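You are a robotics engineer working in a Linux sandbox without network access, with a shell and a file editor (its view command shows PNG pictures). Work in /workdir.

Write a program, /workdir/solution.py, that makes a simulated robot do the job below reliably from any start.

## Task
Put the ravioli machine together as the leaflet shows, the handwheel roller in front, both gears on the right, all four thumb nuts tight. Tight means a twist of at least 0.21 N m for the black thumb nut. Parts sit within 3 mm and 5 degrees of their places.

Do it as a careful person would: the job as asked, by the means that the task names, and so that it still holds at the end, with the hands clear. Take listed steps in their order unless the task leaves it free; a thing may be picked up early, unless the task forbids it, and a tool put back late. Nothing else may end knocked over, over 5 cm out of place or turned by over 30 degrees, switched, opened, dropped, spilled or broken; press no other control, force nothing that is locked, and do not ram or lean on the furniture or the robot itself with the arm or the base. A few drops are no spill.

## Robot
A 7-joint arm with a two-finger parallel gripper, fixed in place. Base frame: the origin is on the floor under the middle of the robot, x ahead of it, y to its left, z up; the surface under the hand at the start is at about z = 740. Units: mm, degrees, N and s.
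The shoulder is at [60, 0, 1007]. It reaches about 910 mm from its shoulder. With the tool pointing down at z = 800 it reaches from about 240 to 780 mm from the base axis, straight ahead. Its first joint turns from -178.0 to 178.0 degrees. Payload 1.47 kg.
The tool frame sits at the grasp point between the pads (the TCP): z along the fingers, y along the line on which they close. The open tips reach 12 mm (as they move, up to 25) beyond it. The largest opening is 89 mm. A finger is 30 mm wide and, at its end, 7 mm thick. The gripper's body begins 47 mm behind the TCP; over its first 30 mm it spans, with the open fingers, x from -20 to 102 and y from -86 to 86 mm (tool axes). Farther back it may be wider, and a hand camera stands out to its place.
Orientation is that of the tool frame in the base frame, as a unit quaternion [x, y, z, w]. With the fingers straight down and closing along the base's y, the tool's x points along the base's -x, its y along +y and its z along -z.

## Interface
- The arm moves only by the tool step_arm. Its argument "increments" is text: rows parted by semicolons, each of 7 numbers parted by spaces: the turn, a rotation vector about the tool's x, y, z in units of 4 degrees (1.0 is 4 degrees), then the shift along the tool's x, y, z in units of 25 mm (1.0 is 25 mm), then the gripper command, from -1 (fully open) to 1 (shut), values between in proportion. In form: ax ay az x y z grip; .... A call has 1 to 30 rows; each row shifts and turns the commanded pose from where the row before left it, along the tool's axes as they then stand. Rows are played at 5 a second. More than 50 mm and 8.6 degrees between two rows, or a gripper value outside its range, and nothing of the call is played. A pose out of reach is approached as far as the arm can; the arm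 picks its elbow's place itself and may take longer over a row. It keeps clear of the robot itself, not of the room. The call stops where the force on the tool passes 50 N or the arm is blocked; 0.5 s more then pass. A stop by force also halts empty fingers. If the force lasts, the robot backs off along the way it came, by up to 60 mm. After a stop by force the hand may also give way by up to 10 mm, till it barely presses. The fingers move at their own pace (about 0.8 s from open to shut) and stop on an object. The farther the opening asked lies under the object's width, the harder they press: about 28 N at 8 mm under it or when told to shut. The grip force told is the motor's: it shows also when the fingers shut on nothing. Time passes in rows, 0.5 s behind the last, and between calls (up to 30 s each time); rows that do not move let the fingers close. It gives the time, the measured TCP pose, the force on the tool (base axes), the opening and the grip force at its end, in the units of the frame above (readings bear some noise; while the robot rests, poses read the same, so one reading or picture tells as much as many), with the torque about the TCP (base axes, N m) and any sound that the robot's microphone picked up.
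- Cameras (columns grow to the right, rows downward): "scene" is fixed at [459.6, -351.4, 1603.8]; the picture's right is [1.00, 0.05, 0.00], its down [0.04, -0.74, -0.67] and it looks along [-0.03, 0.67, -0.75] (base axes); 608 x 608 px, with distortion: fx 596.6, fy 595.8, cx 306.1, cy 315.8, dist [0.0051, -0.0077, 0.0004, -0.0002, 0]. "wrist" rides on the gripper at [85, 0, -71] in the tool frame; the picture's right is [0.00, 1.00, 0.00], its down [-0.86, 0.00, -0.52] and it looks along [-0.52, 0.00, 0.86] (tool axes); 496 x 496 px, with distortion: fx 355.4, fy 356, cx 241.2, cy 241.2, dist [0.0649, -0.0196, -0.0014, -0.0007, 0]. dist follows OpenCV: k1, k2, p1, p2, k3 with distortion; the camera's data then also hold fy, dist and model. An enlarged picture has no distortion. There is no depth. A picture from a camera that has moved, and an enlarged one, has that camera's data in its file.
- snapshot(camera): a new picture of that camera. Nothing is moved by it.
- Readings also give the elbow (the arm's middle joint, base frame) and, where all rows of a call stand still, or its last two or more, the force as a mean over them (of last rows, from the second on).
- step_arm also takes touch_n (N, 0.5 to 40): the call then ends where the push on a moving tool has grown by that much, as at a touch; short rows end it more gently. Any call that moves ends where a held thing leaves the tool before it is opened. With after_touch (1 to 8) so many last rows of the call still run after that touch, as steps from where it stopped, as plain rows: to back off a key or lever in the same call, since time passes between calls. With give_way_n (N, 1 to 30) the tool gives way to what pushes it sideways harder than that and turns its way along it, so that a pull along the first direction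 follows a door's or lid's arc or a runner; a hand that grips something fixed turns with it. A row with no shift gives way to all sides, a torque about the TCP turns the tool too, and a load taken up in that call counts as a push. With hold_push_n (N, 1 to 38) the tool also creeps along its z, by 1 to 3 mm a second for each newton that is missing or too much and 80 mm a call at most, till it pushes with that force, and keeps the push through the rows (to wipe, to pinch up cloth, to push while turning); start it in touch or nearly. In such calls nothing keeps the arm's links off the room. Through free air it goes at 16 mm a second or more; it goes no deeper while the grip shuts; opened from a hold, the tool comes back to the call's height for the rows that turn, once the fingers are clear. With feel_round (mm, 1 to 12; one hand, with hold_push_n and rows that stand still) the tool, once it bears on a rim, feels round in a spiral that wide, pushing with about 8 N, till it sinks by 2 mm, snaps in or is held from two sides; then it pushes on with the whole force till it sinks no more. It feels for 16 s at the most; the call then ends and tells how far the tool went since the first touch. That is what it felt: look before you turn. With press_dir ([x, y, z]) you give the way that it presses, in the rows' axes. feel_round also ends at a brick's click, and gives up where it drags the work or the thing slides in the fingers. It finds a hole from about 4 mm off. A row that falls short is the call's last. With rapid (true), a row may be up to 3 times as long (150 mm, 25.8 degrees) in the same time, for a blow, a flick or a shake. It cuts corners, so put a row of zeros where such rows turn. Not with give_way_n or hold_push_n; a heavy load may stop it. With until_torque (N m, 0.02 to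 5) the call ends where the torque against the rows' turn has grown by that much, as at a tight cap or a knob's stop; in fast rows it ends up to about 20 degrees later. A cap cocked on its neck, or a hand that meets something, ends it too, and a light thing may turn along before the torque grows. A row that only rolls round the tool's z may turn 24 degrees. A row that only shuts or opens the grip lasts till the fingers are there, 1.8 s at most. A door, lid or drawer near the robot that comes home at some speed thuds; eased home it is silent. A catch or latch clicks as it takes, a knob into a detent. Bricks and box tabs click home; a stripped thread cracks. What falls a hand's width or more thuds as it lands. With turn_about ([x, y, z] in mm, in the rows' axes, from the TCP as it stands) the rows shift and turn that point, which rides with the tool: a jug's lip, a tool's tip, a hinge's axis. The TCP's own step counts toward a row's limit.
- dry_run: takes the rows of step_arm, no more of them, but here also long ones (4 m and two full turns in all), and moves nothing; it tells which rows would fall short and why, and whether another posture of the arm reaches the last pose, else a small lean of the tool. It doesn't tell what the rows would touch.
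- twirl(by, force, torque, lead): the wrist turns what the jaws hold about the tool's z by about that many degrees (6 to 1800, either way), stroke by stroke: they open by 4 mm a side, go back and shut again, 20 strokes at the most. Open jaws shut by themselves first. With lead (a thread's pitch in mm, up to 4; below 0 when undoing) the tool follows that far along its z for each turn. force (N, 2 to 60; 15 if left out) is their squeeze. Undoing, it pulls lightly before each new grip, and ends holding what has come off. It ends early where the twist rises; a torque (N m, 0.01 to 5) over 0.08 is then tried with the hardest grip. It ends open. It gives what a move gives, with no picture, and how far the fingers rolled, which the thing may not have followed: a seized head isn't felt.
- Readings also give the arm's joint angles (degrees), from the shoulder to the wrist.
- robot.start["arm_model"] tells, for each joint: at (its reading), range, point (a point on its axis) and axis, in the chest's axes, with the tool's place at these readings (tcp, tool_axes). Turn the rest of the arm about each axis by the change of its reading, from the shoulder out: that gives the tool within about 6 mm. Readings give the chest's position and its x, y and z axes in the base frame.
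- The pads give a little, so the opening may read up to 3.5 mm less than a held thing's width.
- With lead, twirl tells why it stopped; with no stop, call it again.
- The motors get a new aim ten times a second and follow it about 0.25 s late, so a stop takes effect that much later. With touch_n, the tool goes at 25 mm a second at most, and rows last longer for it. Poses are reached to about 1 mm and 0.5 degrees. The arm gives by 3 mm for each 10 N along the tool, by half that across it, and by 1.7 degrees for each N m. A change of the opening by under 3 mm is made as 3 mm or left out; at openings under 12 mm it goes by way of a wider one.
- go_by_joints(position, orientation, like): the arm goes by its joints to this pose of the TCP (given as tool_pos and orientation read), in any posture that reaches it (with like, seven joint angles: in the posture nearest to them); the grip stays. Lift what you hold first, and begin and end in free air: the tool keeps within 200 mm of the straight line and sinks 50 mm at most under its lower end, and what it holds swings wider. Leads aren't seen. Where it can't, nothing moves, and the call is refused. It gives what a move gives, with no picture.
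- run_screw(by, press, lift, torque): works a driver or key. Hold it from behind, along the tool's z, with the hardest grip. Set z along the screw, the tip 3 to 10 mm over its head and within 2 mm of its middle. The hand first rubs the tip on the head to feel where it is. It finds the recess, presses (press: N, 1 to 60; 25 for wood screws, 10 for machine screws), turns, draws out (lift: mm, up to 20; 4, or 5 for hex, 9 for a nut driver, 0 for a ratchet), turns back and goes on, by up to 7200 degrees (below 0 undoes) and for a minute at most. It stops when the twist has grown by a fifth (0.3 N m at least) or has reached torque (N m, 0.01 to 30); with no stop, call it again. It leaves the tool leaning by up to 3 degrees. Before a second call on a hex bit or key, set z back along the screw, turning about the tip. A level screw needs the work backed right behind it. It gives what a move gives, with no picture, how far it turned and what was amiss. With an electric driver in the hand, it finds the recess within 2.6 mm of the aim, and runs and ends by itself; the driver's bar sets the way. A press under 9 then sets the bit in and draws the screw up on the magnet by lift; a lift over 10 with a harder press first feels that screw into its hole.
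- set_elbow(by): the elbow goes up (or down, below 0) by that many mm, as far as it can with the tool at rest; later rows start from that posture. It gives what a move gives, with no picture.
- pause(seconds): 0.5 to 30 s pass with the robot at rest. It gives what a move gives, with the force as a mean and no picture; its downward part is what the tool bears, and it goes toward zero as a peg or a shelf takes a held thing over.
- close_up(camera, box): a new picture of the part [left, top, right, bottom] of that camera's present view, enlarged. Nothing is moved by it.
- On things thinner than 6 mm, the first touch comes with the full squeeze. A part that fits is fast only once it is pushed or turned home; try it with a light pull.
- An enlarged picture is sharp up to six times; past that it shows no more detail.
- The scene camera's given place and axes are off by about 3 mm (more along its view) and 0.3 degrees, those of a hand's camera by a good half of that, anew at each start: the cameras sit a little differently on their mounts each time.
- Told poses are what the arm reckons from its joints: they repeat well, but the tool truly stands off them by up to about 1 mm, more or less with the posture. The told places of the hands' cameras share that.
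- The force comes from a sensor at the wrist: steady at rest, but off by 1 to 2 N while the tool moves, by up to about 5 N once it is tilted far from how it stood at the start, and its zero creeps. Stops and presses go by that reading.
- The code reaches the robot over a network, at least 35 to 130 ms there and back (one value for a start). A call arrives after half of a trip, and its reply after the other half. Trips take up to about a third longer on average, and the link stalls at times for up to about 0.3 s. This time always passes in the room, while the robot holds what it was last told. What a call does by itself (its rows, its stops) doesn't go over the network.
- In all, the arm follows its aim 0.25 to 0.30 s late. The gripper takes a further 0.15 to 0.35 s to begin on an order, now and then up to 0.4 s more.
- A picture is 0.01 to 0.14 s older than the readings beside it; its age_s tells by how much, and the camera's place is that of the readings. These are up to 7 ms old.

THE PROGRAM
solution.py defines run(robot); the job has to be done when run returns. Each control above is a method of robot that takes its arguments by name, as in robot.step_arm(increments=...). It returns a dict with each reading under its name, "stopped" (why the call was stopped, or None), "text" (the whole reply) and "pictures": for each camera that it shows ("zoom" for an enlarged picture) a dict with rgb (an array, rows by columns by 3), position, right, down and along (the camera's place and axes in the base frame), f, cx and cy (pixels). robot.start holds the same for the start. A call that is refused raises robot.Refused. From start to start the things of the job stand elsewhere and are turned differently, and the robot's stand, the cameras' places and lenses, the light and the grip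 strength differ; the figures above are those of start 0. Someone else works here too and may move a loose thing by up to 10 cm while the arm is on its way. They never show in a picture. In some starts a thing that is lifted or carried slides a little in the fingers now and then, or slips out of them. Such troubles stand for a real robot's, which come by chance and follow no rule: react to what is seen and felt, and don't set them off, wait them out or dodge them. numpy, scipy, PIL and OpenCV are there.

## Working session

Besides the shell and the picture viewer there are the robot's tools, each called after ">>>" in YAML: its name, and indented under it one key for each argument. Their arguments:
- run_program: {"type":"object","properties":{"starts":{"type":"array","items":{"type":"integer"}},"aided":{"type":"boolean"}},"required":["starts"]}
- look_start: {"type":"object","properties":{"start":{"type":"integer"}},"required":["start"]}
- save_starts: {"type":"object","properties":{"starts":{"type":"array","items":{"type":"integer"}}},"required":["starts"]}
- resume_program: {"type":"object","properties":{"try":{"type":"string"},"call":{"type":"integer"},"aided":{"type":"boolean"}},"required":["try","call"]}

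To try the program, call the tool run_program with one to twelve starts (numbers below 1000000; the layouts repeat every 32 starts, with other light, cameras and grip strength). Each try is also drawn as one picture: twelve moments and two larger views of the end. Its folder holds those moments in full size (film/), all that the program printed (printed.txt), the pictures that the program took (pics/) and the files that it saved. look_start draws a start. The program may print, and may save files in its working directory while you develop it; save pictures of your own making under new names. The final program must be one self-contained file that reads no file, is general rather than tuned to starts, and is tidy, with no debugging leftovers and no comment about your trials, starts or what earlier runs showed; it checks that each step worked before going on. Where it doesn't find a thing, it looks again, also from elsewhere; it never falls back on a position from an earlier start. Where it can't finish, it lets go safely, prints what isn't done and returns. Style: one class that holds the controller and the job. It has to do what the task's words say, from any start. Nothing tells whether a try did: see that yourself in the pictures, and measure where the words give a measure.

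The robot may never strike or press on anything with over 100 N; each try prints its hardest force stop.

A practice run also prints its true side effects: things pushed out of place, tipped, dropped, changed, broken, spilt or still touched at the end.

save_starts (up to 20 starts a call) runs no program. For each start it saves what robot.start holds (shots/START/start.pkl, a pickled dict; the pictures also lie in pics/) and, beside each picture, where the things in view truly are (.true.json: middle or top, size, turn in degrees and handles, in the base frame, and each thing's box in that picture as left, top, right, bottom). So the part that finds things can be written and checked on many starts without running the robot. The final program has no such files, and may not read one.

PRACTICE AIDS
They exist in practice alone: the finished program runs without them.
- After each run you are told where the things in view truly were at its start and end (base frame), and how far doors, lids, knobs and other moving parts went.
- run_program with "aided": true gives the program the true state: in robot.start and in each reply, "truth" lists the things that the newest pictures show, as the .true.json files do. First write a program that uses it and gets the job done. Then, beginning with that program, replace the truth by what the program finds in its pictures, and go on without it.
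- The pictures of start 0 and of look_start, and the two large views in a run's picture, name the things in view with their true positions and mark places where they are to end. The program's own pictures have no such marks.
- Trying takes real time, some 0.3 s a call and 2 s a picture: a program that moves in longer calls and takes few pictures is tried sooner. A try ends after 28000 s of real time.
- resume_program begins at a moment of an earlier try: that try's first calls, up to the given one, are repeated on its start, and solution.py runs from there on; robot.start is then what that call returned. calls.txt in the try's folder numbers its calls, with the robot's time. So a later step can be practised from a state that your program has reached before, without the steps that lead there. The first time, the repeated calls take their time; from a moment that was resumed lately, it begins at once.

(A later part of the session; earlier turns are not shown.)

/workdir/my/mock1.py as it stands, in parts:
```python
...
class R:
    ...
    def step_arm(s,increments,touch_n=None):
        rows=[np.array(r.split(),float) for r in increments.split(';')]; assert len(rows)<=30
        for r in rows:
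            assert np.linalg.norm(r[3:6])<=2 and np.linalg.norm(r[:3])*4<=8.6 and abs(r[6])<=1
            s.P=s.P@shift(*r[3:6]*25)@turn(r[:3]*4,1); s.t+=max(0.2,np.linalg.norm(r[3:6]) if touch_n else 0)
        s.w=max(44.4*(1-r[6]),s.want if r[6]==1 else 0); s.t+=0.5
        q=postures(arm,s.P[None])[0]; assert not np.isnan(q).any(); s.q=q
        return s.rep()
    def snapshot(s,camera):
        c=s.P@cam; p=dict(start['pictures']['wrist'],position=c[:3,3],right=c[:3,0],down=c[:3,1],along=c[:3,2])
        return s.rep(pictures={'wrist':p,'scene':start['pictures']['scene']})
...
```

```bash
cd /workdir; my/lg 017 0 46 62 | head -40; ls runs/017_start0 runs/017_start0/film
```

```text
   #46 113s go_by [-320.3 -194.7  148.1] F[-0.4  0.0 -0.1] w34.9 
   #47 115s step_t [-320.3 -195.0  123.1] F[-0.3  0.0  0.2] w34.9 
line_up moved [ 0.1 -1.1  0.0] [ 0.0 -0.0 -0.6] credit 0.68 TRUE-ours [-0.4  0.8  0.0] tilt 0
   #49 116s step_ [-320.0 -193.1  123.5] F[-0.2  0.1  0.0] w34.9 
   #50 121s step_t [-319.0 -193.8   32.5] F[-0.1  0.0  0.2] w34.9 
   #51 122s step_ [-319.0 -193.8   32.6] F[-0.2  0.0  0.5] w25.0 
   #52 125s step_t [-319.9 -193.9   77.6] F[-0.2  0.2  0.1] w0.0 ['stopped in row 3: the held thing left the tool; the commanded pose is now the measured one']
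Setback: the white bearing slipped out of the fingers.
   #53 126s step_ [-320.0 -193.9   77.7] F[0.0 0.2 0.1] w88.3 ['heard: thud']
   #54 128s go_by [-342.6 -195.3  236.0] F[ 0.0 -0.1  0.3] w88.3 
   #56 132s go_by [-289.4 -221.8  233.2] F[-0.2  0.1 -0.2] w88.3 
gather 2 views 3s:  lacking ['white bearing']
   #58 140s go_by [-274.1 -123.1  273.8] F[-0.1  0.0 -0.2] w88.3 
   #60 refused go_by_joints
   #61 142s go_by [-349.8 -221.0  223.9] F[-0.4 -0.2  0.0] w88.3 
   #62 refused go_by_joints
runs/017_start0:
calls.txt
film
film.png
log.txt
n024_line_pan.jpg
n031_held_pan.jpg
n044_seen_pan.jpg
n048_line_whitebearing.jpg
n057_gather.jpg
pics
printed.txt
shots.pkl
solution.py

runs/017_start0/film:
00_0s.png
01_6s.png
02_13s.png
03_24s.png
04_65s.png
05_73s.png
06_86s.png
07_92s.png
08_104s.png
09_121s.png
10_128s.png
11_142s.png
```

```bash
cd /workdir; cat my/data.py | head -60; python3 -c "
import cv2,numpy as np
a=[cv2.imread('runs/017_start0/film/%s.png'%n) for n in ('09_121s','10_128s')]
print(a[0].shape)
cv2.imwrite('my/a.png',np.hstack(a))"; cat runs/017_start0/printed.txt | tail -30 | cut -c1-300
```

```text
import sys; sys.path.insert(0,'/workdir/my')
from core import *
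import pickle, glob, json, time
np.set_printoptions(precision=1,suppress=True,linewidth=200)
NOTHING=np.empty((0,16))
KIND={'white lower bearing':'white bearing','blue upper bearing':'blue bearing','catch pan':'pan','yellow finger guard':'guard','clamp bar':'bar','filling hopper':'hopper','black thumb nut':'nut','plain roller':'plain roller','handwheel roller':'handwheel roller'}
def campose(p): return pose_of([p['right'],p['down'],p['along']],p['position'])
def true_thing(t):
    k=KIND.get(t['name'])
    if not k: return None
    P=shift(*t['centre'])@turn(Z,t['yaw'])
    if 'roller' in k: P=P@shift(7 if 'hand' in k else -7.5)
    else: P[2,3]=t['foot_top_z'][0]
    return Record(kind=k,pose=P)
def load(n):
    start,F,mount,log=pickle.load(open(glob.glob(f'/workdir/runs/01[56]_start{n}/survey.pkl')[0],'rb'))
    views=[];truth={}
    for name,r in log:
        p=r['pictures']['wrist']; v=make_view(p,campose(p)@mount,moved(hand_shape(88).solids[6:],tool_pose(r))); v.rgb=p['rgb']; v.name=name; views.append(v)
        for t in r['truth']: truth[t['name'],tuple(t['centre'])]=t
    for t in start['truth']: truth[t['name'],tuple(t['centre'])]=t
    return Record(start=start,F=F,mount=mount,views=views,truth=[t for t in map(true_thing,truth.values()) if t],raw=list(truth.values()))
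def draw(view,things,scale=2,box=None,colour=(0,255,0),others=NOTHING):
    im=cv2.resize(view.rgb[:,:,::-1],None,fx=scale,fy=scale,interpolation=cv2.INTER_CUBIC)
    for t in things:
        pts,_=visible_edges(view,SHAPES[t.kind],t.pose,others)
        if len(pts):
            for u,v in ((project(view,apply(t.pose,pts))[0]+0.5)*scale-0.5): cv2.circle(im,(int(round(u)),int(round(v))),0 if scale<3 else 1,getattr(t,'colour',colour),-1)
    return im
def crop(view,things,P,half,size=500):
    c=project(view,np.array([P]))[0][0]; h=half*view.focal[0]/np.linalg.norm(view.camera[:3,3]-P); k=size/2/h
    M=np.array([[k,0,size/2-k*c[0]],[0,k,size/2-k*c[1]]]); im=cv2.warpAffine(np.ascontiguousarray(view.rgb[:,:,::-1]),M,(size,size),flags=cv2.INTER_CUBIC)
    for t in things:
        pts,_=visible_edges(view,SHAPES[t.kind],t.pose,NOTHING)
        if len(pts):
            for u,v in (project(view,apply(t.pose,pts))[0]-c)*k+size/2: cv2.circle(im,(int(round(u)),int(round(v))),1,getattr(t,'colour',(0,255,0)),-1)
    return im
def sheet(ims,cols,path='/workdir/my/a.png'):
    h=max(i.shape[0] for i in ims); w=max(i.shape[1] for i in ims)
    M=np.zeros((h*((len(ims)+cols-1)//cols),w*cols,3),np.uint8)
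    for k,i in enumerate(ims): M[k//cols*h:k//cols*h+i.shape[0],k%cols*w:k%cols*w+i.shape[1]]=i
    cv2.imwrite(path,M)
MOUNT6=nudge(np.array([0.9,0.6,-2.5,0.02,-0.13,0.17])); F6=shift(550.1,49.4,740)@turn(Z,-90)
def old(name):
    r,v=name.split('/'); f=glob.glob(f'/workdir/runs/{r}_start6/{v}*.json')[0]; p=json.load(open(f)); p['rgb']=cv2.imread(f[:-4]+'png')[:,:,::-1].copy()
    p.setdefault('opening',88); tool=np.eye(4); tool[:3,:3]=p['tool_R']; tool[:3,3]=p['tool_pos']
    w=make_view(p,campose(p)@MOUNT6,moved(hand_shape(round(p['opening'])).solids[6:],tool)); w.rgb=p['rgb']; w.tool=tool; w.opening=p['opening']; return w
(400, 640, 3)
```

View /workdir/my/a.png

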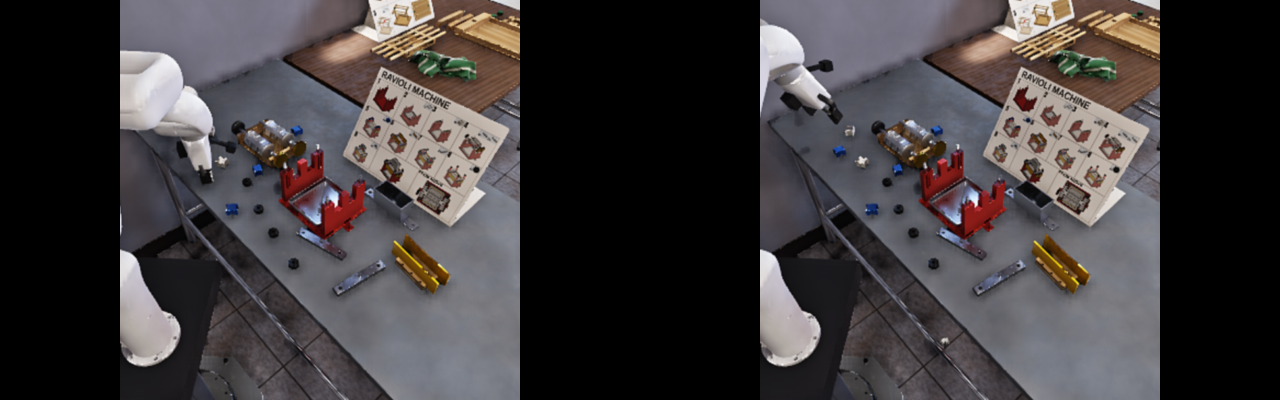

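```bash
cd /workdir; cat > solution.py <<'E'
import numpy as np
def run(robot):
    def show(tag,r):
        b=[t for t in r.get('truth') or [] if t['name']=='white lower bearing']
        b=min(b,key=lambda t:np.linalg.norm(np.array(t['centre'])-r['tool_pos'])) if b else None
        print(tag,r['time_s'],r['tool_pos'],r['opening'],r['gripper_force'],r['stopped'],[l for l in r['text'].split('\n') if 'heard' in l],b and (b['centre'],b['tilt']))
    show('start',robot.start)
    r=robot.step_arm(increments='0 0 0 0 0 0 1'); show('shut',r)
    for k in range(12):
        r=robot.step_arm(increments='0 0 0 0 0 -0.16 1'); show('lift',r)
        r=robot.snapshot(camera='wrist'); show('   pic',r)
E
```

```text
(no output)
```

>>> resume_program:
  try: "017_start0"
  call: 50
  aided: true

```text
start 0: the program crashed; ended at 123 s after 3 calls; force stops 0; side effects: rav lower3 is still touched; picture: runs/018_start0/film.png
truly, at the start (base frame, mm): white lower bearing middle [93.0, 587.0, 751.0], turned -107.0 degrees; blue upper bearing middle [166.0, 387.0, 751.0], turned -83.0 degrees; blue upper bearing middle [6.0, 636.0, 751.0], turned -54.0 degrees; white lower bearing middle [14.0, 748.0, 751.0], turned 5.0 degrees; blue upper bearing middle [213.0, 555.0, 751.0], turned 25.0 degrees; white lower bearing middle [61.0, 515.0, 751.0], turned 107.0 degrees; handwheel roller middle [201.0, 660.0, 776.0], turned -44.0 degrees; plain roller middle [267.0, 708.0, 776.0], turned -44.0 degrees; catch pan middle [602.0, 72.0, 750.0], turned -54.0 degrees; yellow finger guard middle [665.0, 202.0, 771.0], turned -52.0 degrees; clamp bar middle [429.0, 281.0, 754.0], turned 58.0 degrees; yellow finger guard middle [696.0, 227.0, 771.0], turned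 -52.0 degrees; clamp bar middle [531.0, 181.0, 754.0], turned -54.0 degrees; filling hopper middle [626.0, 422.0, 772.0], turned 133.0 degrees; black thumb nut middle [190.0, 500.0, 749.0], turned -165.0 degrees; black thumb nut middle [243.0, 391.0, 749.0], turned -70.0 degrees
truly, at the end (base frame, mm): white lower bearing middle [93.0, 587.0, 751.0], turned -107.0 degrees; blue upper bearing middle [166.0, 387.0, 751.0], turned -83.0 degrees; white lower bearing middle [14.0, 748.0, 751.0], turned 5.0 degrees; blue upper bearing middle [213.0, 555.0, 751.0], turned 25.0 degrees; white lower bearing middle [61.0, 515.0, 755.0], turned 106.0 degrees; blue upper bearing middle [319.0, 765.0, 751.0], turned -55.0 degrees; handwheel roller middle [201.0, 660.0, 776.0], turned -44.0 degrees; plain roller middle [267.0, 708.0, 776.0], turned -44.0 degrees; catch pan middle [423.0, 425.0, 758.0], turned 135.0 degrees; yellow finger guard middle [665.0, 202.0, 771.0], turned -52.0 degrees; clamp bar middle [429.0, 281.0, 754.0], turned 58.0 degrees; yellow finger guard middle [696.0, 227.0, 771.0], turned -52.0 degrees; clamp bar middle [531.0, 181.0, 754.0], turned -54.0 degrees; filling hopper middle [626.0, 422.0, 772.0], turned 133.0 degrees; black thumb nut middle [190.0, 500.0, 749.0], turned -165.0 degrees; black thumb nut middle [243.0, 391.0, 749.0], turned -70.0 degrees
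start 120.7 [61.0, 513.5, 772.3] 34.9 0.1 None [] ([61.0, 515.0, 751.0], 0)
shut 122.2 [61.0, 513.5, 772.4] 25.0 27.4 None [] ([61.0, 514.0, 751.0], 0)
lift 123.1 [60.8, 514.4, 776.7] 25.0 28.3 None [] ([61.0, 515.0, 755.0], 0)
Traceback (most recent call last):
  File "solution.py", line 11, in run
    r=robot.snapshot(camera='wrist'); show('   pic',r)
                                      ~~~~^^^^^^^^^^^^
  File "solution.py", line 5, in show
    b=min(b,key=lambda t:np.linalg.norm(np.array(t['centre'])-r['tool_pos'])) if b else None
      ~~~^^^^^^^^^^^^^^^^^^^^^^^^^^^^^^^^^^^^^^^^^^^^^^^^^^^^^^^^^^^^^^^^^^^^
  File "solution.py", line 5, in <lambda>
    b=min(b,key=lambda t:np.linalg.norm(np.array(t['centre'])-r['tool_pos'])) if b else None
                                                              ~^^^^^^^^^^^^
KeyError: 'tool_pos'
```

```bash
cd /workdir; cat > solution.py <<'E'
import numpy as np
def run(robot):
    S=dict(robot.start)
    def show(tag,r):
        S.update(r); r=S
        b=[t for t in r.get('truth') or [] if t['name']=='white lower bearing']
        b=min(b,key=lambda t:np.linalg.norm(np.array(t['centre'])-r['tool_pos'])) if b else None
        print(tag,r['time_s'],r['tool_pos'],r['opening'],r['gripper_force'],r['stopped'],[l for l in r['text'].split('\n') if 'heard' in l],b and (b['centre'],b['tilt']))
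    r=robot.step_arm(increments='0 0 0 0 0 0 1'); show('shut',r)
    for k in range(10):
        r=robot.step_arm(increments='0 0 0 0 0 -0.2 1')
        S.update(r); r=robot.snapshot(camera='wrist'); r['stopped']=S['stopped']; show('   pic',r)
E
```

```text
(no output)
```

>>> resume_program:
  try: "017_start0"
  call: 50
  aided: true

```text
start 0: the program ran to its end; ended at 133 s after 21 calls; force stops 0; side effects: rav lower3 is still touched; picture: runs/019_start0/film.png
truly, at the start (base frame, mm): white lower bearing middle [93.0, 587.0, 751.0], turned -107.0 degrees; blue upper bearing middle [166.0, 387.0, 751.0], turned -83.0 degrees; blue upper bearing middle [6.0, 636.0, 751.0], turned -54.0 degrees; white lower bearing middle [14.0, 748.0, 751.0], turned 5.0 degrees; blue upper bearing middle [213.0, 555.0, 751.0], turned 25.0 degrees; white lower bearing middle [61.0, 515.0, 751.0], turned 107.0 degrees; handwheel roller middle [201.0, 660.0, 776.0], turned -44.0 degrees; plain roller middle [267.0, 708.0, 776.0], turned -44.0 degrees; catch pan middle [602.0, 72.0, 750.0], turned -54.0 degrees; yellow finger guard middle [665.0, 202.0, 771.0], turned -52.0 degrees; clamp bar middle [429.0, 281.0, 754.0], turned 58.0 degrees; yellow finger guard middle [696.0, 227.0, 771.0], turned -52.0 degrees; clamp bar middle [531.0, 181.0, 754.0], turned -54.0 degrees; filling hopper middle [626.0, 422.0, 772.0], turned 133.0 degrees; black thumb nut middle [190.0, 500.0, 749.0], turned -165.0 degrees; black thumb nut middle [243.0, 391.0, 749.0], turned -70.0 degrees
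truly, at the end (base frame, mm): white lower bearing middle [93.0, 587.0, 751.0], turned -107.0 degrees; blue upper bearing middle [166.0, 387.0, 751.0], turned -83.0 degrees; blue upper bearing middle [6.0, 636.0, 751.0], turned -54.0 degrees; white lower bearing middle [14.0, 748.0, 751.0], turned 5.0 degrees; blue upper bearing middle [213.0, 555.0, 751.0], turned 25.0 degrees; white lower bearing middle [61.0, 514.0, 802.0], turned 106.0 degrees; blue upper bearing middle [319.0, 765.0, 751.0], turned -55.0 degrees; handwheel roller middle [201.0, 660.0, 776.0], turned -44.0 degrees; plain roller middle [267.0, 708.0, 776.0], turned -44.0 degrees; catch pan middle [423.0, 425.0, 758.0], turned 135.0 degrees; yellow finger guard middle [665.0, 202.0, 771.0], turned -52.0 degrees; clamp bar middle [429.0, 281.0, 754.0], turned 58.0 degrees; yellow finger guard middle [696.0, 227.0, 771.0], turned -52.0 degrees; clamp bar middle [531.0, 181.0, 754.0], turned -54.0 degrees; filling hopper middle [626.0, 422.0, 772.0], turned 133.0 degrees; black thumb nut middle [190.0, 500.0, 749.0], turned -165.0 degrees
shut 122.2 [61.0, 513.5, 772.4] 25.0 27.4 None [] ([61.0, 514.0, 751.0], 0)
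   pic 123.1 [60.7, 514.4, 777.7] 25.0 28.3 None [] ([61.0, 515.0, 756.0], 0)
   pic 124.2 [60.7, 514.2, 782.6] 25.0 27.9 None [] ([61.0, 515.0, 761.0], 0)
   pic 125.2 [60.7, 513.6, 787.7] 25.0 27.7 None [] ([61.0, 514.0, 766.0], 0)
   pic 126.2 [60.6, 513.9, 792.8] 25.0 27.8 None [] ([61.0, 515.0, 771.0], 0)
   pic 127.2 [60.7, 513.6, 797.8] 25.0 27.9 None [] ([61.0, 514.0, 776.0], 0)
   pic 128.3 [60.7, 513.4, 802.9] 25.0 27.8 None [] ([61.0, 514.0, 781.0], 0)
   pic 129.3 [60.6, 514.8, 808.4] 25.0 28.2 None [] ([61.0, 515.0, 787.0], 0)
   pic 130.4 [60.6, 514.0, 812.9] 25.0 28.0 None [] ([61.0, 515.0, 791.0], 0)
   pic 131.4 [60.5, 514.1, 818.0] 25.0 28.0 None [] ([61.0, 514.0, 796.0], 0)
   pic 132.5 [60.5, 513.6, 823.0] 25.0 27.8 None [] ([61.0, 514.0, 802.0], 0)
```

```bash
cd /workdir; cat > solution.py <<'E'
import numpy as np
def run(robot):
    S=dict(robot.start)
    def show(tag,r):
        S.update(r); r=S
        b=[t for t in r.get('truth') or [] if t['name']=='white lower bearing']
        b=min(b,key=lambda t:np.linalg.norm(np.array(t['centre'])-r['tool_pos'])) if b else None
        print(tag,r['time_s'],r['tool_pos'],r['opening'],r['gripper_force'],r['stopped'],[l for l in r['text'].split('\n') if 'heard' in l],b and (b['centre'],b['tilt']))
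    r=robot.step_arm(increments='0 0 0 0 0 0 1'); show('shut',r)
    r=robot.step_arm(increments='0 0 0 0 0 -0.9 1;0 0 0 0 0 -0.9 1;0 0 0 0 0 0 1',touch_n=20); show('lift',r)
    for k in range(3):
        r=robot.snapshot(camera='scene'); show('   pic',r)
E
```

```text
(no output)
```

>>> resume_program:
  try: "017_start0"
  call: 50
  aided: true

```text
start 0: the program ran to its end; ended at 125 s after 5 calls; force stops 0; side effects: rav lower3 is still touched; picture: runs/020_start0/film.png
truly, at the start (base frame, mm): white lower bearing middle [93.0, 587.0, 751.0], turned -107.0 degrees; blue upper bearing middle [166.0, 387.0, 751.0], turned -83.0 degrees; blue upper bearing middle [6.0, 636.0, 751.0], turned -54.0 degrees; white lower bearing middle [14.0, 748.0, 751.0], turned 5.0 degrees; blue upper bearing middle [213.0, 555.0, 751.0], turned 25.0 degrees; white lower bearing middle [61.0, 515.0, 751.0], turned 107.0 degrees; handwheel roller middle [201.0, 660.0, 776.0], turned -44.0 degrees; plain roller middle [267.0, 708.0, 776.0], turned -44.0 degrees; catch pan middle [602.0, 72.0, 750.0], turned -54.0 degrees; yellow finger guard middle [665.0, 202.0, 771.0], turned -52.0 degrees; clamp bar middle [429.0, 281.0, 754.0], turned 58.0 degrees; yellow finger guard middle [696.0, 227.0, 771.0], turned -52.0 degrees; clamp bar middle [531.0, 181.0, 754.0], turned -54.0 degrees; filling hopper middle [626.0, 422.0, 772.0], turned 133.0 degrees; black thumb nut middle [190.0, 500.0, 749.0], turned -165.0 degrees; black thumb nut middle [243.0, 391.0, 749.0], turned -70.0 degrees
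truly, at the end (base frame, mm): white lower bearing middle [93.0, 587.0, 751.0], turned -107.0 degrees; blue upper bearing middle [166.0, 387.0, 751.0], turned -83.0 degrees; blue upper bearing middle [6.0, 636.0, 751.0], turned -54.0 degrees; white lower bearing middle [14.0, 748.0, 751.0], turned 5.0 degrees; blue upper bearing middle [213.0, 555.0, 751.0], turned 25.0 degrees; white lower bearing middle [61.0, 514.0, 796.0], turned 106.0 degrees; blue upper bearing middle [319.0, 765.0, 751.0], turned -55.0 degrees; handwheel roller middle [201.0, 660.0, 776.0], turned -44.0 degrees; plain roller middle [267.0, 708.0, 776.0], turned -44.0 degrees; catch pan middle [423.0, 425.0, 758.0], turned 135.0 degrees; yellow finger guard middle [665.0, 202.0, 771.0], turned -52.0 degrees; clamp bar middle [429.0, 281.0, 754.0], turned 58.0 degrees; yellow finger guard middle [696.0, 227.0, 771.0], turned -52.0 degrees; clamp bar middle [531.0, 181.0, 754.0], turned -54.0 degrees; filling hopper middle [626.0, 422.0, 772.0], turned 133.0 degrees; black thumb nut middle [190.0, 500.0, 749.0], turned -165.0 degrees
shut 122.2 [61.0, 513.5, 772.4] 25.0 27.4 None [] ([61.0, 514.0, 751.0], 0)
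lift 124.9 [60.4, 513.7, 818.2] 25.0 28.3 None [] ([61.0, 514.0, 797.0], 0)
   pic 124.9 [60.4, 513.7, 818.2] 25.0 28.3 None [] ([61.0, 514.0, 797.0], 0)
   pic 124.9 [60.4, 513.7, 818.2] 25.0 28.3 None [] ([61.0, 514.0, 797.0], 0)
   pic 124.9 [60.4, 513.7, 818.2] 25.0 28.3 None [] ([61.0, 514.0, 796.0], 0)
```

```bash
cd /workdir; my/lg 017 1 | grep -E "^==|Setback|SEEN" | cut -c1-150 | head -70; my/lg 017 6 | grep -E "Setback|SEEN" | head -20
```

```text
== pan -> [0.0 0.0 8.0]  from [ 421.0 -116.2    0.0] w3 c0.0 tilt0 | seat drop 0.0 tilt0 (0s cpu)
SEEN pan off [-0.5  1.1  0.7] [ 0.7 -0.9  0.1] credit 0.61 TRUE-ours [-0.2  1.4  0.0] tilt 0
== white bearing -> [-85.0  26.5  76.0]  from [-427.3  -63.9   -0.0] w25 c0.0 tilt0 | seat drop 0.0 tilt0 (2s cpu)
Setback: the white bearing does not go in.
== white bearing -> [-85.0  26.5  76.0]  from [-327.9 -166.1   -0.0] w25 c0.0 tilt0 | seat drop 0.0 tilt0 (2s cpu)
SEEN white bearing off [-0.2  1.1  2.2] [-0.6  0.3 -0.0] credit 0.52 TRUE-ours [-0.2  1.1  0.0] tilt 0
== white bearing -> [-85.0 -26.5  76.0]  from [-428.9  -61.7    0.0] w25 c0.0 tilt0 | seat drop 0.0 tilt0 (1s cpu)
SEEN white bearing off [0.2 0.7 1.7] [-0.2  0.1  0.1] credit 0.55 TRUE-ours [0.7 1.1 0.0] tilt 0
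== white bearing -> [85.0 26.5 76.0]  from [-247.4 -177.7    0.0] w25 c0.0 tilt0 | seat drop 0.0 tilt0 (1s cpu)
Setback: the white bearing does not go in.
== white bearing -> [85.0 26.5 76.0]  from [-250.0 -179.7    0.0] w25 c0.0 tilt0 | seat drop 0.0 tilt0 (1s cpu)
SEEN white bearing off [-0.2  0.6  1.5] [-0.7  0.1  0.0] credit 0.52 TRUE-ours [-0.2  0.7  0.0] tilt 0
== white bearing -> [ 85.0 -26.5  76.0]  from [-149.8  -17.3    0.0] w25 c0.8 tilt15 | seat drop 0.0 tilt15 (0s cpu)
SEEN white bearing off [-0.3  0.3  0.6] [-0.5  0.2  0.0] credit 0.49 TRUE-ours [-0.3 -0.3  0.0] tilt 0
== plain roller -> [ 0.0 26.5 98.0]  from [-300.1   85.8   36.0] w52 c0.0 tilt7 | seat drop 0.0 tilt7 (1s cpu)
SEEN plain roller off [-0.5  0.4 -1.2] [-0.0  0.3  0.0] credit 0.44 TRUE-ours [-1.9  0.9  0.0] tilt 5
== handwheel roller -> [  0.0 -26.5  98.0]  from [-299.9    5.0   36.0] w52 c3.2 tilt41 | seat drop 0.0 tilt52 (1s cpu)
SEEN handwheel roller off [-0.3  0.4 -0.3] [-0.0  0.3  0.0] credit 0.43 TRUE-ours [-2.5  0.9  0.0] tilt 11
== blue bearing -> [-85.0  26.5  98.0]  from [-334.9  -94.1   -0.0] w25 c1.0 tilt0 | seat drop 0.0 tilt0 (2s cpu)
SEEN blue bearing off [-0.2  0.9  2.4] [-0.7  0.0 -0.0] credit 0.61 TRUE-ours [-0.2  1.1  0.0] tilt 0
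== blue bearing -> [-85.0 -26.5  98.0]  from [-419.2 -173.1   -0.0] w25 c1.0 tilt0 | seat drop 4.0 tilt0 (3s cpu)
SEEN blue bearing off [-0.0  0.1 -0.2] [-0.5 -0.9  0.1] credit 0.60 TRUE-ours [-0.3  1.1  0.0] tilt 0
== blue bearing -> [85.0 26.5 98.0]  from [-97.7 135.7  -0.0] w25 c1.0 tilt0 | seat drop 16.0 tilt0 (2s cpu)
SEEN blue bearing off [-0.1  0.6  1.9] [-0.7  0.9  0.2] credit 0.64 TRUE-ours [-0.2  0.7  0.0] tilt 0
== blue bearing -> [ 85.0 -26.5  98.0]  from [-206.2  184.8   -0.0] w25 c1.8 tilt15 | seat drop 14.5 tilt15 (1s cpu)
SEEN blue bearing off [0.1 0.5 1.1] [-0.7  0.4  0.1] credit 0.56 TRUE-ours [-0.3  0.7  0.0] tilt 0
== guard -> [ 0.0 60.0 68.0]  from [247.6   3.0   6.0] w4 c0.5 tilt0 | seat drop 12.0 tilt0 (5s cpu)
SEEN guard off [-0.3 -0.2  0.5] [-0.6 -0.4 -0.3] credit 0.50 TRUE-ours [-1.1  0.4  0.0] tilt 0
== guard -> [  0.0 -60.0  68.0]  from [230.9  40.3   6.0] w4 c0.5 tilt0 | seat drop 12.0 tilt0 (2s cpu)
Setback: the guard does not go in.
== guard -> [  0.0 -60.0  68.0]  from [220.7  39.4   6.0] w4 c0.5 tilt0 | seat drop 12.0 tilt0 (3s cpu)
SEEN guard off [ 0.1 -0.0  0.4] [-0.1 -0.1  0.1] credit 0.44 TRUE-ours [0.6 0.4 0.0] tilt 0
== bar -> [-85.0   0.0 120.0]  from [ 169.0 -107.7   -0.0] w24 c0.0 tilt0 | seat drop 0.0 tilt0 (0s cpu)
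SEEN bar off [-0.5 -0.0  0.1] [-0.1 -0.6 -0.0] credit 0.62 TRUE-ours [-1.2  0.6 -1.5] tilt 0
== bar -> [ 85.0   0.0 120.0]  from [ 261.5 -137.7   -0.0] w24 c0.8 tilt15 | seat drop 0.0 tilt15 (0s cpu)
SEEN bar off [0.1 0.1 0.6] [-0.1  0.1  0.1] credit 0.54 TRUE-ours [-0.2  0.2 -1.5] tilt 0
== nut -> [-85.0  60.0 132.0]  from [-175.5  -85.8    0.0] w27 c0.0 tilt0 | seat drop 0.0 tilt0 (1s cpu)
SEEN nut off [ 0.4 -0.7  5.9] [ 0.3  0.4 -0.1] credit 0.64 
== nut -> [-85.0 -60.0 132.0]  from [-102.9 -186.3   -0.0] w27 c0.0 tilt0 | seat drop 0.0 tilt0 (0s cpu)
SEEN nut off [ 0.5 -1.0  4.4] [ 0.3  0.5 -0.1] credit 0.69 
== nut -> [ 85.0  60.0 132.0]  from [  85.0 -167.8   -0.0] w27 c0.0 tilt0 | seat drop 0.0 tilt0 (0s cpu)
Setback: the nut does not go in.
== nut -> [ 85.0  60.0 132.0]  from [  82.3 -164.4    0.0] w27 c0.0 tilt0 | seat drop 0.0 tilt0 (0s cpu)
Setback: the nut does not go in.
== nut -> [ 85.0  60.0 132.0]  from [  81.0 -162.1    0.0] w27 c0.0 tilt0 | seat drop 0.0 tilt0 (0s cpu)
Setback: the nut does not go in.
== nut -> [ 85.0  60.0 132.0]  from [  79.1 -160.0    0.0] w27 c0.0 tilt0 | seat drop 0.0 tilt0 (0s cpu)
Setback: the nut does not go in.
== nut -> [ 85.0  60.0 132.0]  from [  77.3 -158.4    0.0] w27 c0.0 tilt0 | seat drop 0.0 tilt0 (0s cpu)
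Setback: the nut does not go in.
== nut -> [ 85.0  60.0 132.0]  from [  75.4 -156.8    0.0] w27 c0.0 tilt0 | seat drop 0.0 tilt0 (0s cpu)
Setback: the nut does not go in.
== nut -> [ 85.0  60.0 132.0]  from [  74.5 -155.6    0.0] w27 c0.0 tilt0 | seat drop 0.0 tilt0 (0s cpu)
Setback: the nut does not go in.
== nut -> [ 85.0  60.0 132.0]  from [  72.1 -153.6    0.0] w27 c0.0 tilt0 | seat drop 0.0 tilt0 (0s cpu)
Setback: the nut does not go in.
== nut -> [ 85.0  60.0 132.0]  from [  71.4 -155.0    0.0] w27 c0.0 tilt0 | seat drop 0.0 tilt0 (0s cpu)
Setback: the nut does not go in.
== nut -> [ 85.0  60.0 132.0]  from [  69.9 -155.7   -0.0] w27 c0.0 tilt0 | seat drop 0.0 tilt0 (0s cpu)
Setback: the nut does not go in.
    raise Setback(f'a {kind} could not be put in')
core.Setback: a nut could not be put in
SEEN pan off [0.3 0.2 1.2] [ 0.4 -0.3  0.1] credit 0.65 TRUE-ours [-0.5 -0.0  0.0] tilt 0
Setback: the white bearing does not go in.
SEEN white bearing off [0.3 1.2 2.7] [-0.6 -0.0 -0.2] credit 0.54 TRUE-ours [-0.5  0.5  0.0] tilt 0
SEEN white bearing off [0.3 0.3 1.5] [-0.2 -0.0 -0.1] credit 0.52 TRUE-ours [-0.5 -0.5  0.0] tilt 0
Setback: the fingers missed the white bearing.
SEEN white bearing off [-0.3  0.4  1.5] [-0.5  0.3 -0.0] credit 0.51 TRUE-ours [-0.5  0.5  0.0] tilt 0
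SEEN white bearing off [-0.4  0.4  2.0] [-0.4  0.5  0.2] credit 0.51 TRUE-ours [-0.5 -0.5  0.0] tilt 0
SEEN plain roller off [-0.3 -0.0 -1.4] [-0.0  0.1  0.1] credit 0.44 TRUE-ours [-2.3 -0.5  0.0] tilt 6
SEEN handwheel roller off [-0.2  0.1 -0.6] [-0.0 -0.2 -0.1] credit 0.40 TRUE-ours [-2.8 -0.5  0.0] tilt 14
SEEN blue bearing off [0.0 0.6 1.5] [-0.6 -0.0  0.2] credit 0.63 TRUE-ours [-0.5 -0.5  0.0] tilt 0
SEEN blue bearing off [-0.4 -0.0 -0.0] [-0.4 -0.6 -0.2] credit 0.60 TRUE-ours [-0.5  0.5  0.0] tilt 0
SEEN blue bearing off [-0.2  0.6  1.9] [-0.4  1.1  0.2] credit 0.62 TRUE-ours [-0.5 -0.5  0.0] tilt 0
SEEN blue bearing off [0.2 0.3 3.0] [-0.3  0.4 -0.5] credit 0.54 TRUE-ours [-0.5 -0.5  0.0] tilt 0
Setback: the guard slipped out of the fingers.
SEEN guard off [-0.2 -0.8  0.4] [-0.7 -0.3 -0.1] credit 0.58 TRUE-ours [-1.5 -0.0  0.0] tilt 0
SEEN guard off [-0.3  0.1  0.3] [-0.0 -0.4 -0.1] credit 0.50 TRUE-ours [-1.5 -0.0  0.0] tilt 0
SEEN bar off [ 0.1  0.5 -0.4] [ 0.2 -0.4  0.1] credit 0.63 TRUE-ours [-0.5  1.0 -1.5] tilt 0
SEEN bar off [-0.2  0.0 -0.0] [-0.5 -0.1 -0.3] credit 0.60 TRUE-ours [-0.5 -0.0 -1.5] tilt 0
Setback: the nut does not go in.
    raise Setback(f'the {part.kind} does not go in')
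```

```bash
cd /workdir; n=$(grep -n "== nut" runs/017_start6/log.txt | head -1 | cut -d: -f1); sed -n "$n,+32p" runs/017_start6/log.txt | cut -c1-150; for s in 1 6; do grep -c TOUCH runs/017_start$s/log.txt; done
```

```text
== nut -> [-85.0  60.0 132.0]  from [-162.4 -188.5   -0.0] w27 c0.0 tilt0 | seat drop 0.0 tilt0 (0s cpu)
   #370 702s step_ [ 85.3  24.8 238.1] F[ 0.1 -0.1 -0.8] w37.2 
   #371 704s step_ [ 85.3  24.8 263.6] F[ 0.2 -0.1 -0.5] w37.2 
   #372 706s go_by [-162.6 -188.4  143.8] F[ 0.1 -0.3 -0.3] w37.2 
   #373 708s step_t [-162.0 -188.6  119.1] F[ 0.0  0.1 -0.5] w37.2 
line_up moved [-0.4  0.2 -0.0] [-0.0  0.0 -1.0] credit 0.67 
   #375 709s step_ [-162.9 -187.6  119.4] F[ 0.1  0.1 -0.3] w37.2 
   #376 713s step_t [-162.9 -188.5   29.0] F[ 0.7 -0.2 -0.2] w37.2 
   #377 715s step_ [-162.9 -188.5   29.1] F[ 0.8 -0.3  0.0] w26.8 
   #378 717s step_t [-162.5 -188.2   74.1] F[ 0.2 -0.1 -0.6] w26.8 
   #379 718s step_ [-162.9 -187.7   99.3] F[ 0.3  0.0 -0.6] w26.8 
   #380 721s go_by [-84.5  60.5 245.3] F[ 0.4  0.1 -0.8] w26.8 
   #381 724s step_t [-85.6  59.7 189.9] F[ 0.0  0.0 -0.3] w26.8 
in hand moved [-1.6  0.1  1.6] [ 0.3  0.5 -0.1] credit 0.59 
frame error [-0.1  0.4 -0.1] [ 0.0 -0.0 -0.1]
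   #383 725s step_ [-86.0  61.7 191.6] F[ 0.1 -0.1 -0.4] w26.8 
   #384 727s step_t [-85.8  61.7 176.9] F[ 0.2 -0.2  0.1] w26.8 TOUCH 
   #385 728s step_ [-85.9  62.0 191.2] F[ 0.1 -0.2 -0.4] w26.8 
in hand moved [-0.3  0.1  0.0] [ 0.1  0.0 -0.0] credit 0.58 
frame error [ 0.1  0.3 -0.1] [ 0.0 -0.0 -0.1]
   #387 730s step_ [-85.9  62.0 191.4] F[ 0.3 -0.4 -0.6] w26.8 
   #388 732s step_t [-85.5  62.5 176.7] F[ 0.0 -0.2 -0.1] w26.8 TOUCH 
   #389 733s step_ [-85.5  62.2 191.3] F[ 0.1  0.1 -1.0] w26.8 
in hand moved [0.0 0.1 0.2] [ 0.1 -0.0 -0.0] credit 0.56 
frame error [ 0.0  0.6 -0.1] [ 0.0 -0.0 -0.1]
   #391 734s step_ [-85.5  63.5 191.2] F[ 0.4 -0.1 -0.6] w26.8 
   #392 736s step_t [-86.4  64.1 176.9] F[0.0 0.2 0.4] w26.8 TOUCH 
   #393 738s step_ [-86.3  64.2 190.8] F[ 0.1  0.1 -0.9] w26.8 
in hand moved [-0.1 -0.3 -0.2] [ 0.0  0.2 -0.1] credit 0.59 
frame error [ 0.0  0.1 -0.1] [ 0.0 -0.0 -0.1]
   #395 739s step_ [-85.6  60.9 191.8] F[ 0.0  0.1 -0.6] w26.8 
   #396 741s step_t [-85.9  60.4 176.0] F[-0.6 -0.5 -0.3] w26.8 TOUCH 
   #397 742s step_ [-86.1  60.6 192.1] F[ 0.2  0.2 -0.8] w26.8 
93
19
```

```bash
cd /workdir; ls shots | tr '\n' ' '; sed -n 378,386p runs/017_start6/calls.txt; cat > solution.py <<'E'
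import numpy as np
np.set_printoptions(precision=1,suppress=True)
SKIP=('time_s','tool_pos','orientation','wrist_force','torque','opening','gripper_force','joint angles','elbow','chest position','chest axes','truth','joints allow','stops so far')
def run(robot):
    def show(tag,r): print(tag,r['time_s'],r['tool_pos'],r['wrist_force'],[l for l in r['text'].split('\n') if not l.startswith(SKIP)])
    show('start',robot.start)
    for k in range(3): show('zero',robot.step_arm(increments='0 0 0 0 0 0 1'))
    for k in range(6):
        robot.step_arm(increments='0 0 0 0 0 -0.4 1')
        show('updown',robot.step_arm(increments='0 0 0 0 0 0.4 1;0 0 0 0 0 0 1'))
    show('touch',robot.step_arm(increments=';'.join(['0 0 0 0 0 0.12 1']*7),touch_n=6))
    show('feel',robot.step_arm(increments=';'.join(['0 0 0 0 0 0 1']*3),hold_push_n=8,feel_round=4))
    show('zero',robot.step_arm(increments='0 0 0 0 0 0 1'))
E
```

```text
0 1 10 11 12 13 14 15 2 3 32 33 34 35 4 5 6 7 8 9 378 717.2 s step_arm
379 718.5 s step_arm
380 720.6 s go_by_joints
381 723.6 s step_arm
382 723.7 s snapshot
383 724.8 s step_arm
384 727.1 s step_arm
385 728.4 s step_arm
386 728.5 s snapshot
```

>>> resume_program:
  try: "017_start6"
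  call: 383
  aided: true

```text
start 6: the program ran to its end; ended at 747 s after 18 calls; force stops 0; side effects: rav nut0 is still touched; picture: runs/021_start6/film.png
truly, at the start (base frame, mm): white lower bearing middle [363.0, 374.0, 751.0], turned 22.0 degrees; blue upper bearing middle [367.0, 314.0, 751.0], turned -70.0 degrees; white lower bearing middle [375.0, 159.0, 751.0], turned -72.0 degrees; blue upper bearing middle [549.0, 553.0, 751.0], turned -67.0 degrees; white lower bearing middle [392.0, 516.0, 751.0], turned -4.0 degrees; blue upper bearing middle [422.0, 333.0, 751.0], turned -33.0 degrees; white lower bearing middle [420.0, -51.0, 751.0], turned -53.0 degrees; blue upper bearing middle [407.0, 101.0, 751.0], turned 137.0 degrees; handwheel roller middle [552.0, 303.0, 776.0], turned -87.0 degrees; plain roller middle [632.0, 293.0, 776.0], turned -87.0 degrees; catch pan middle [514.0, -460.0, 750.0], turned -55.0 degrees; yellow finger guard middle [614.0, -253.0, 771.0], turned -104.0 degrees; clamp bar middle [432.0, -284.0, 754.0], turned -58.0 degrees; yellow finger guard middle [653.0, -263.0, 771.0], turned -104.0 degrees; clamp bar middle [396.0, -138.0, 754.0], turned -122.0 degrees; filling hopper middle [664.0, -44.0, 772.0], turned 84.0 degrees
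truly, at the end (base frame, mm): white lower bearing middle [577.0, -35.0, 827.0], turned -90.0 degrees; blue upper bearing middle [524.0, 135.0, 849.0], turned -90.0 degrees; white lower bearing middle [523.0, 135.0, 827.0], turned -90.0 degrees; blue upper bearing middle [523.0, -35.0, 849.0], turned -91.0 degrees; white lower bearing middle [576.0, 135.0, 827.0], turned -90.0 degrees; blue upper bearing middle [576.0, 135.0, 849.0], turned -90.0 degrees; white lower bearing middle [523.0, -35.0, 827.0], turned -90.0 degrees; blue upper bearing middle [576.0, -35.0, 849.0], turned 90.0 degrees; handwheel roller middle [523.0, 58.0, 838.0], turned -90.0 degrees; plain roller middle [576.0, 43.0, 838.0], turned -90.0 degrees; catch pan middle [550.0, 50.0, 758.0], turned 90.0 degrees; yellow finger guard middle [610.0, 51.0, 833.0], turned 90.0 degrees; clamp bar middle [550.0, -35.0, 874.0], turned -90.0 degrees; yellow finger guard middle [490.0, 51.0, 833.0], turned 90.0 degrees; clamp bar middle [551.0, 135.0, 874.0], turned -90.0 degrees; filling hopper middle [664.0, -44.0, 772.0], turned 84.0 degrees
start 724.8 [611.6, 135.4, 931.6] [0.1, -0.1, -0.4] []
zero 725.6 [611.5, 135.3, 931.5] [0.2, -0.3, -0.9] ['mean force: [0.26, -0.17, -0.66]']
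zero 726.5 [611.5, 135.4, 931.5] [0.2, -0.2, -0.7] ['mean force: [0.26, -0.16, -0.64]']
zero 727.3 [611.5, 135.4, 931.5] [0.2, -0.3, -0.7] ['mean force: [0.25, -0.14, -0.66]']
updown 729.1 [612.1, 134.8, 931.5] [0.2, 0.0, -0.6] []
updown 731.0 [611.9, 135.0, 931.1] [0.3, 0.0, -0.8] []
updown 732.8 [612.1, 135.1, 931.6] [0.5, -0.1, -0.4] []
updown 734.6 [612.0, 134.9, 932.0] [0.2, -0.1, -0.7] []
updown 736.5 [612.2, 135.0, 931.6] [0.4, -0.2, -0.8] []
updown 738.3 [612.0, 135.0, 931.7] [0.3, 0.0, -0.8] []
touch 740.5 [612.4, 135.0, 916.9] [-0.2, -0.2, 0.5] ["stopped in row 7: the force on the tool changed by as much as was asked; the commanded pose now lies on the row's line, as far along as the tool got"]
feel 746.3 [609.8, 134.5, 908.3] [1.1, -0.5, 0.4] ['mean force: [-0.03, -0.84, 6.22]', 'the tool went since the first touch: [-2.7, -0.5, -8.5]', 'stopped in row 3: it sank and bears again, or is held from two sides; the commanded pose is now the measured one']
zero 747.2 [609.8, 134.5, 908.3] [1.2, -0.3, -0.2] ['mean force: [1.08, -0.39, 0.02]']
```

```bash
cd /workdir; cat > solution.py <<'E'
import numpy as np
from scipy.spatial.transform import Rotation as R
np.set_printoptions(precision=1,suppress=True)
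SKIP=('time_s','tool_pos','orientation','wrist_force','torque','opening','gripper_force','joint angles','elbow','chest position','chest axes','truth','joints allow','stops so far')
def run(robot):
    def show(tag,r):
        print(tag,r['time_s'],r['tool_pos'],R.from_quat(r['orientation']).as_matrix()[:,2].round(3).tolist(),r['wrist_force'],[l for l in r['text'].split('\n') if not l.startswith(SKIP)]); return r
    r=show('start',robot.start)
    down=(-R.from_quat(r['orientation']).as_matrix()[2]).tolist()
    for k in range(2):
        show('feel',robot.step_arm(increments=';'.join(['0 0 0 0 0 0 1']*3),hold_push_n=8,feel_round=4,press_dir=down))
E
```

```text
(no output)
```

>>> resume_program:
  try: "017_start10"
  call: 61

```text
start 10: the program ran to its end; ended at 163 s after 2 calls; force stops 0; side effects: rav lower0 is still touched; picture: runs/022_start10/film.png
truly, at the start (base frame, mm): white lower bearing middle [193.0, 587.0, 751.0], turned 151.0 degrees; blue upper bearing middle [292.0, 500.0, 751.0], turned 114.0 degrees; white lower bearing middle [112.0, 699.0, 751.0], turned -15.0 degrees; blue upper bearing middle [331.0, 456.0, 751.0], turned 168.0 degrees; white lower bearing middle [117.0, 590.0, 751.0], turned -96.0 degrees; blue upper bearing middle [453.0, 682.0, 751.0], turned -95.0 degrees; white lower bearing middle [492.0, 609.0, 751.0], turned -153.0 degrees; blue upper bearing middle [51.0, 608.0, 751.0], turned -18.0 degrees; handwheel roller middle [277.0, 645.0, 776.0], turned -48.0 degrees; plain roller middle [345.0, 689.0, 776.0], turned -48.0 degrees; catch pan middle [711.0, 59.0, 750.0], turned 41.0 degrees; yellow finger guard middle [746.0, 256.0, 771.0], turned -73.0 degrees; clamp bar middle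 [510.0, 253.0, 754.0], turned 50.0 degrees; yellow finger guard middle [784.0, 268.0, 771.0], turned -73.0 degrees; clamp bar middle [607.0, 175.0, 754.0], turned -45.0 degrees; filling hopper middle [655.0, 370.0, 772.0], turned 51.0 degrees
truly, at the end (base frame, mm): white lower bearing middle [454.0, 503.0, 827.0], turned 135.0 degrees; blue upper bearing middle [292.0, 500.0, 751.0], turned 114.0 degrees; white lower bearing middle [112.0, 699.0, 751.0], turned -15.0 degrees; blue upper bearing middle [331.0, 456.0, 751.0], turned 168.0 degrees; white lower bearing middle [117.0, 590.0, 751.0], turned -96.0 degrees; blue upper bearing middle [453.0, 682.0, 751.0], turned -95.0 degrees; white lower bearing middle [492.0, 609.0, 751.0], turned -153.0 degrees; blue upper bearing middle [51.0, 608.0, 751.0], turned -18.0 degrees; handwheel roller middle [277.0, 645.0, 776.0], turned -48.0 degrees; plain roller middle [345.0, 689.0, 776.0], turned -48.0 degrees; catch pan middle [495.0, 425.0, 758.0], turned 135.0 degrees; yellow finger guard middle [746.0, 256.0, 771.0], turned -73.0 degrees; clamp bar middle [510.0, 253.0, 754.0], turned 50.0 degrees; yellow finger guard middle [784.0, 268.0, 771.0], turned -73.0 degrees; clamp bar middle [607.0, 175.0, 754.0], turned -45.0 degrees; filling hopper middle [655.0, 370.0, 772.0], turned 51.0 degrees
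start 139.6 [453.6, 503.4, 878.7] [-0.032, -0.022, -0.999] [0.4, 0.6, -0.4] ["stopped in row 15: the force on the tool changed by as much as was asked; the commanded pose now lies on the row's line, as far along as the tool got"]
feel 158.7 [455.1, 503.5, 860.6] [-0.055, -0.025, -0.998] [-2.1, 0.9, 8.4] ['mean force: [-0.14, 0.71, 6.74]', 'the tool went since the first touch: [1.4, 0.2, -0.6]']
feel 163.3 [454.4, 503.0, 860.7] [-0.044, -0.02, -0.999] [0.3, 0.8, 1.0] ['mean force: [-1.67, 0.95, 7.57]', 'the tool went since the first touch: [-0.7, -0.6, 0.1]', 'stopped in row 3: it sank and bears again, or is held from two sides; the commanded pose is now the measured one']
```

>>> resume_program:
  try: "017_start10"
  call: 108

```text
start 10: the program ran to its end; ended at 264 s after 2 calls; force stops 0; side effects: rav lower1 is still touched; picture: runs/023_start10/film.png
truly, at the start (base frame, mm): white lower bearing middle [193.0, 587.0, 751.0], turned 151.0 degrees; blue upper bearing middle [292.0, 500.0, 751.0], turned 114.0 degrees; white lower bearing middle [112.0, 699.0, 751.0], turned -15.0 degrees; blue upper bearing middle [331.0, 456.0, 751.0], turned 168.0 degrees; white lower bearing middle [117.0, 590.0, 751.0], turned -96.0 degrees; blue upper bearing middle [453.0, 682.0, 751.0], turned -95.0 degrees; white lower bearing middle [492.0, 609.0, 751.0], turned -153.0 degrees; blue upper bearing middle [51.0, 608.0, 751.0], turned -18.0 degrees; handwheel roller middle [277.0, 645.0, 776.0], turned -48.0 degrees; plain roller middle [345.0, 689.0, 776.0], turned -48.0 degrees; catch pan middle [711.0, 59.0, 750.0], turned 41.0 degrees; yellow finger guard middle [746.0, 256.0, 771.0], turned -73.0 degrees; clamp bar middle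 [510.0, 253.0, 754.0], turned 50.0 degrees; yellow finger guard middle [784.0, 268.0, 771.0], turned -73.0 degrees; clamp bar middle [607.0, 175.0, 754.0], turned -45.0 degrees; filling hopper middle [655.0, 370.0, 772.0], turned 51.0 degrees
truly, at the end (base frame, mm): white lower bearing middle [574.0, 383.0, 827.0], turned -44.0 degrees; blue upper bearing middle [331.0, 456.0, 751.0], turned 168.0 degrees; white lower bearing middle [416.0, 465.0, 827.0], turned 135.0 degrees; blue upper bearing middle [453.0, 682.0, 751.0], turned -95.0 degrees; white lower bearing middle [492.0, 609.0, 751.0], turned -153.0 degrees; handwheel roller middle [277.0, 645.0, 776.0], turned -48.0 degrees; catch pan middle [495.0, 425.0, 758.0], turned 135.0 degrees; yellow finger guard middle [746.0, 256.0, 771.0], turned -73.0 degrees; clamp bar middle [510.0, 253.0, 754.0], turned 50.0 degrees; yellow finger guard middle [784.0, 268.0, 771.0], turned -73.0 degrees; clamp bar middle [607.0, 175.0, 754.0], turned -45.0 degrees; filling hopper middle [655.0, 370.0, 772.0], turned 51.0 degrees; black thumb nut middle [256.0, 366.0, 749.0], turned -47.0 degrees; black thumb nut middle [345.0, 395.0, 749.0], turned -59.0 degrees; black thumb nut middle [411.0, 277.0, 749.0], turned -64.0 degrees; black thumb nut middle [432.0, 205.0, 749.0], turned 5.0 degrees
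start 227.5 [571.8, 381.1, 890.6] [0.194, 0.2, -0.96] [-0.3, -0.1, -0.8] ["stopped in row 9: the force on the tool changed by as much as was asked; the commanded pose now lies on the row's line, as far along as the tool got"]
feel 247.2 [572.5, 381.0, 852.3] [0.188, 0.197, -0.962] [-4.0, 0.3, 9.6] ['mean force: [-0.94, -0.43, 6.29]', 'the tool went since the first touch: [0.2, 0.2, -0.2]']
feel 264.1 [571.7, 380.7, 852.4] [0.2, 0.217, -0.956] [0.7, 3.1, 6.0] ['mean force: [-0.84, 0.6, 7.41]', 'the tool went since the first touch: [-0.7, -0.5, 0.1]']
```

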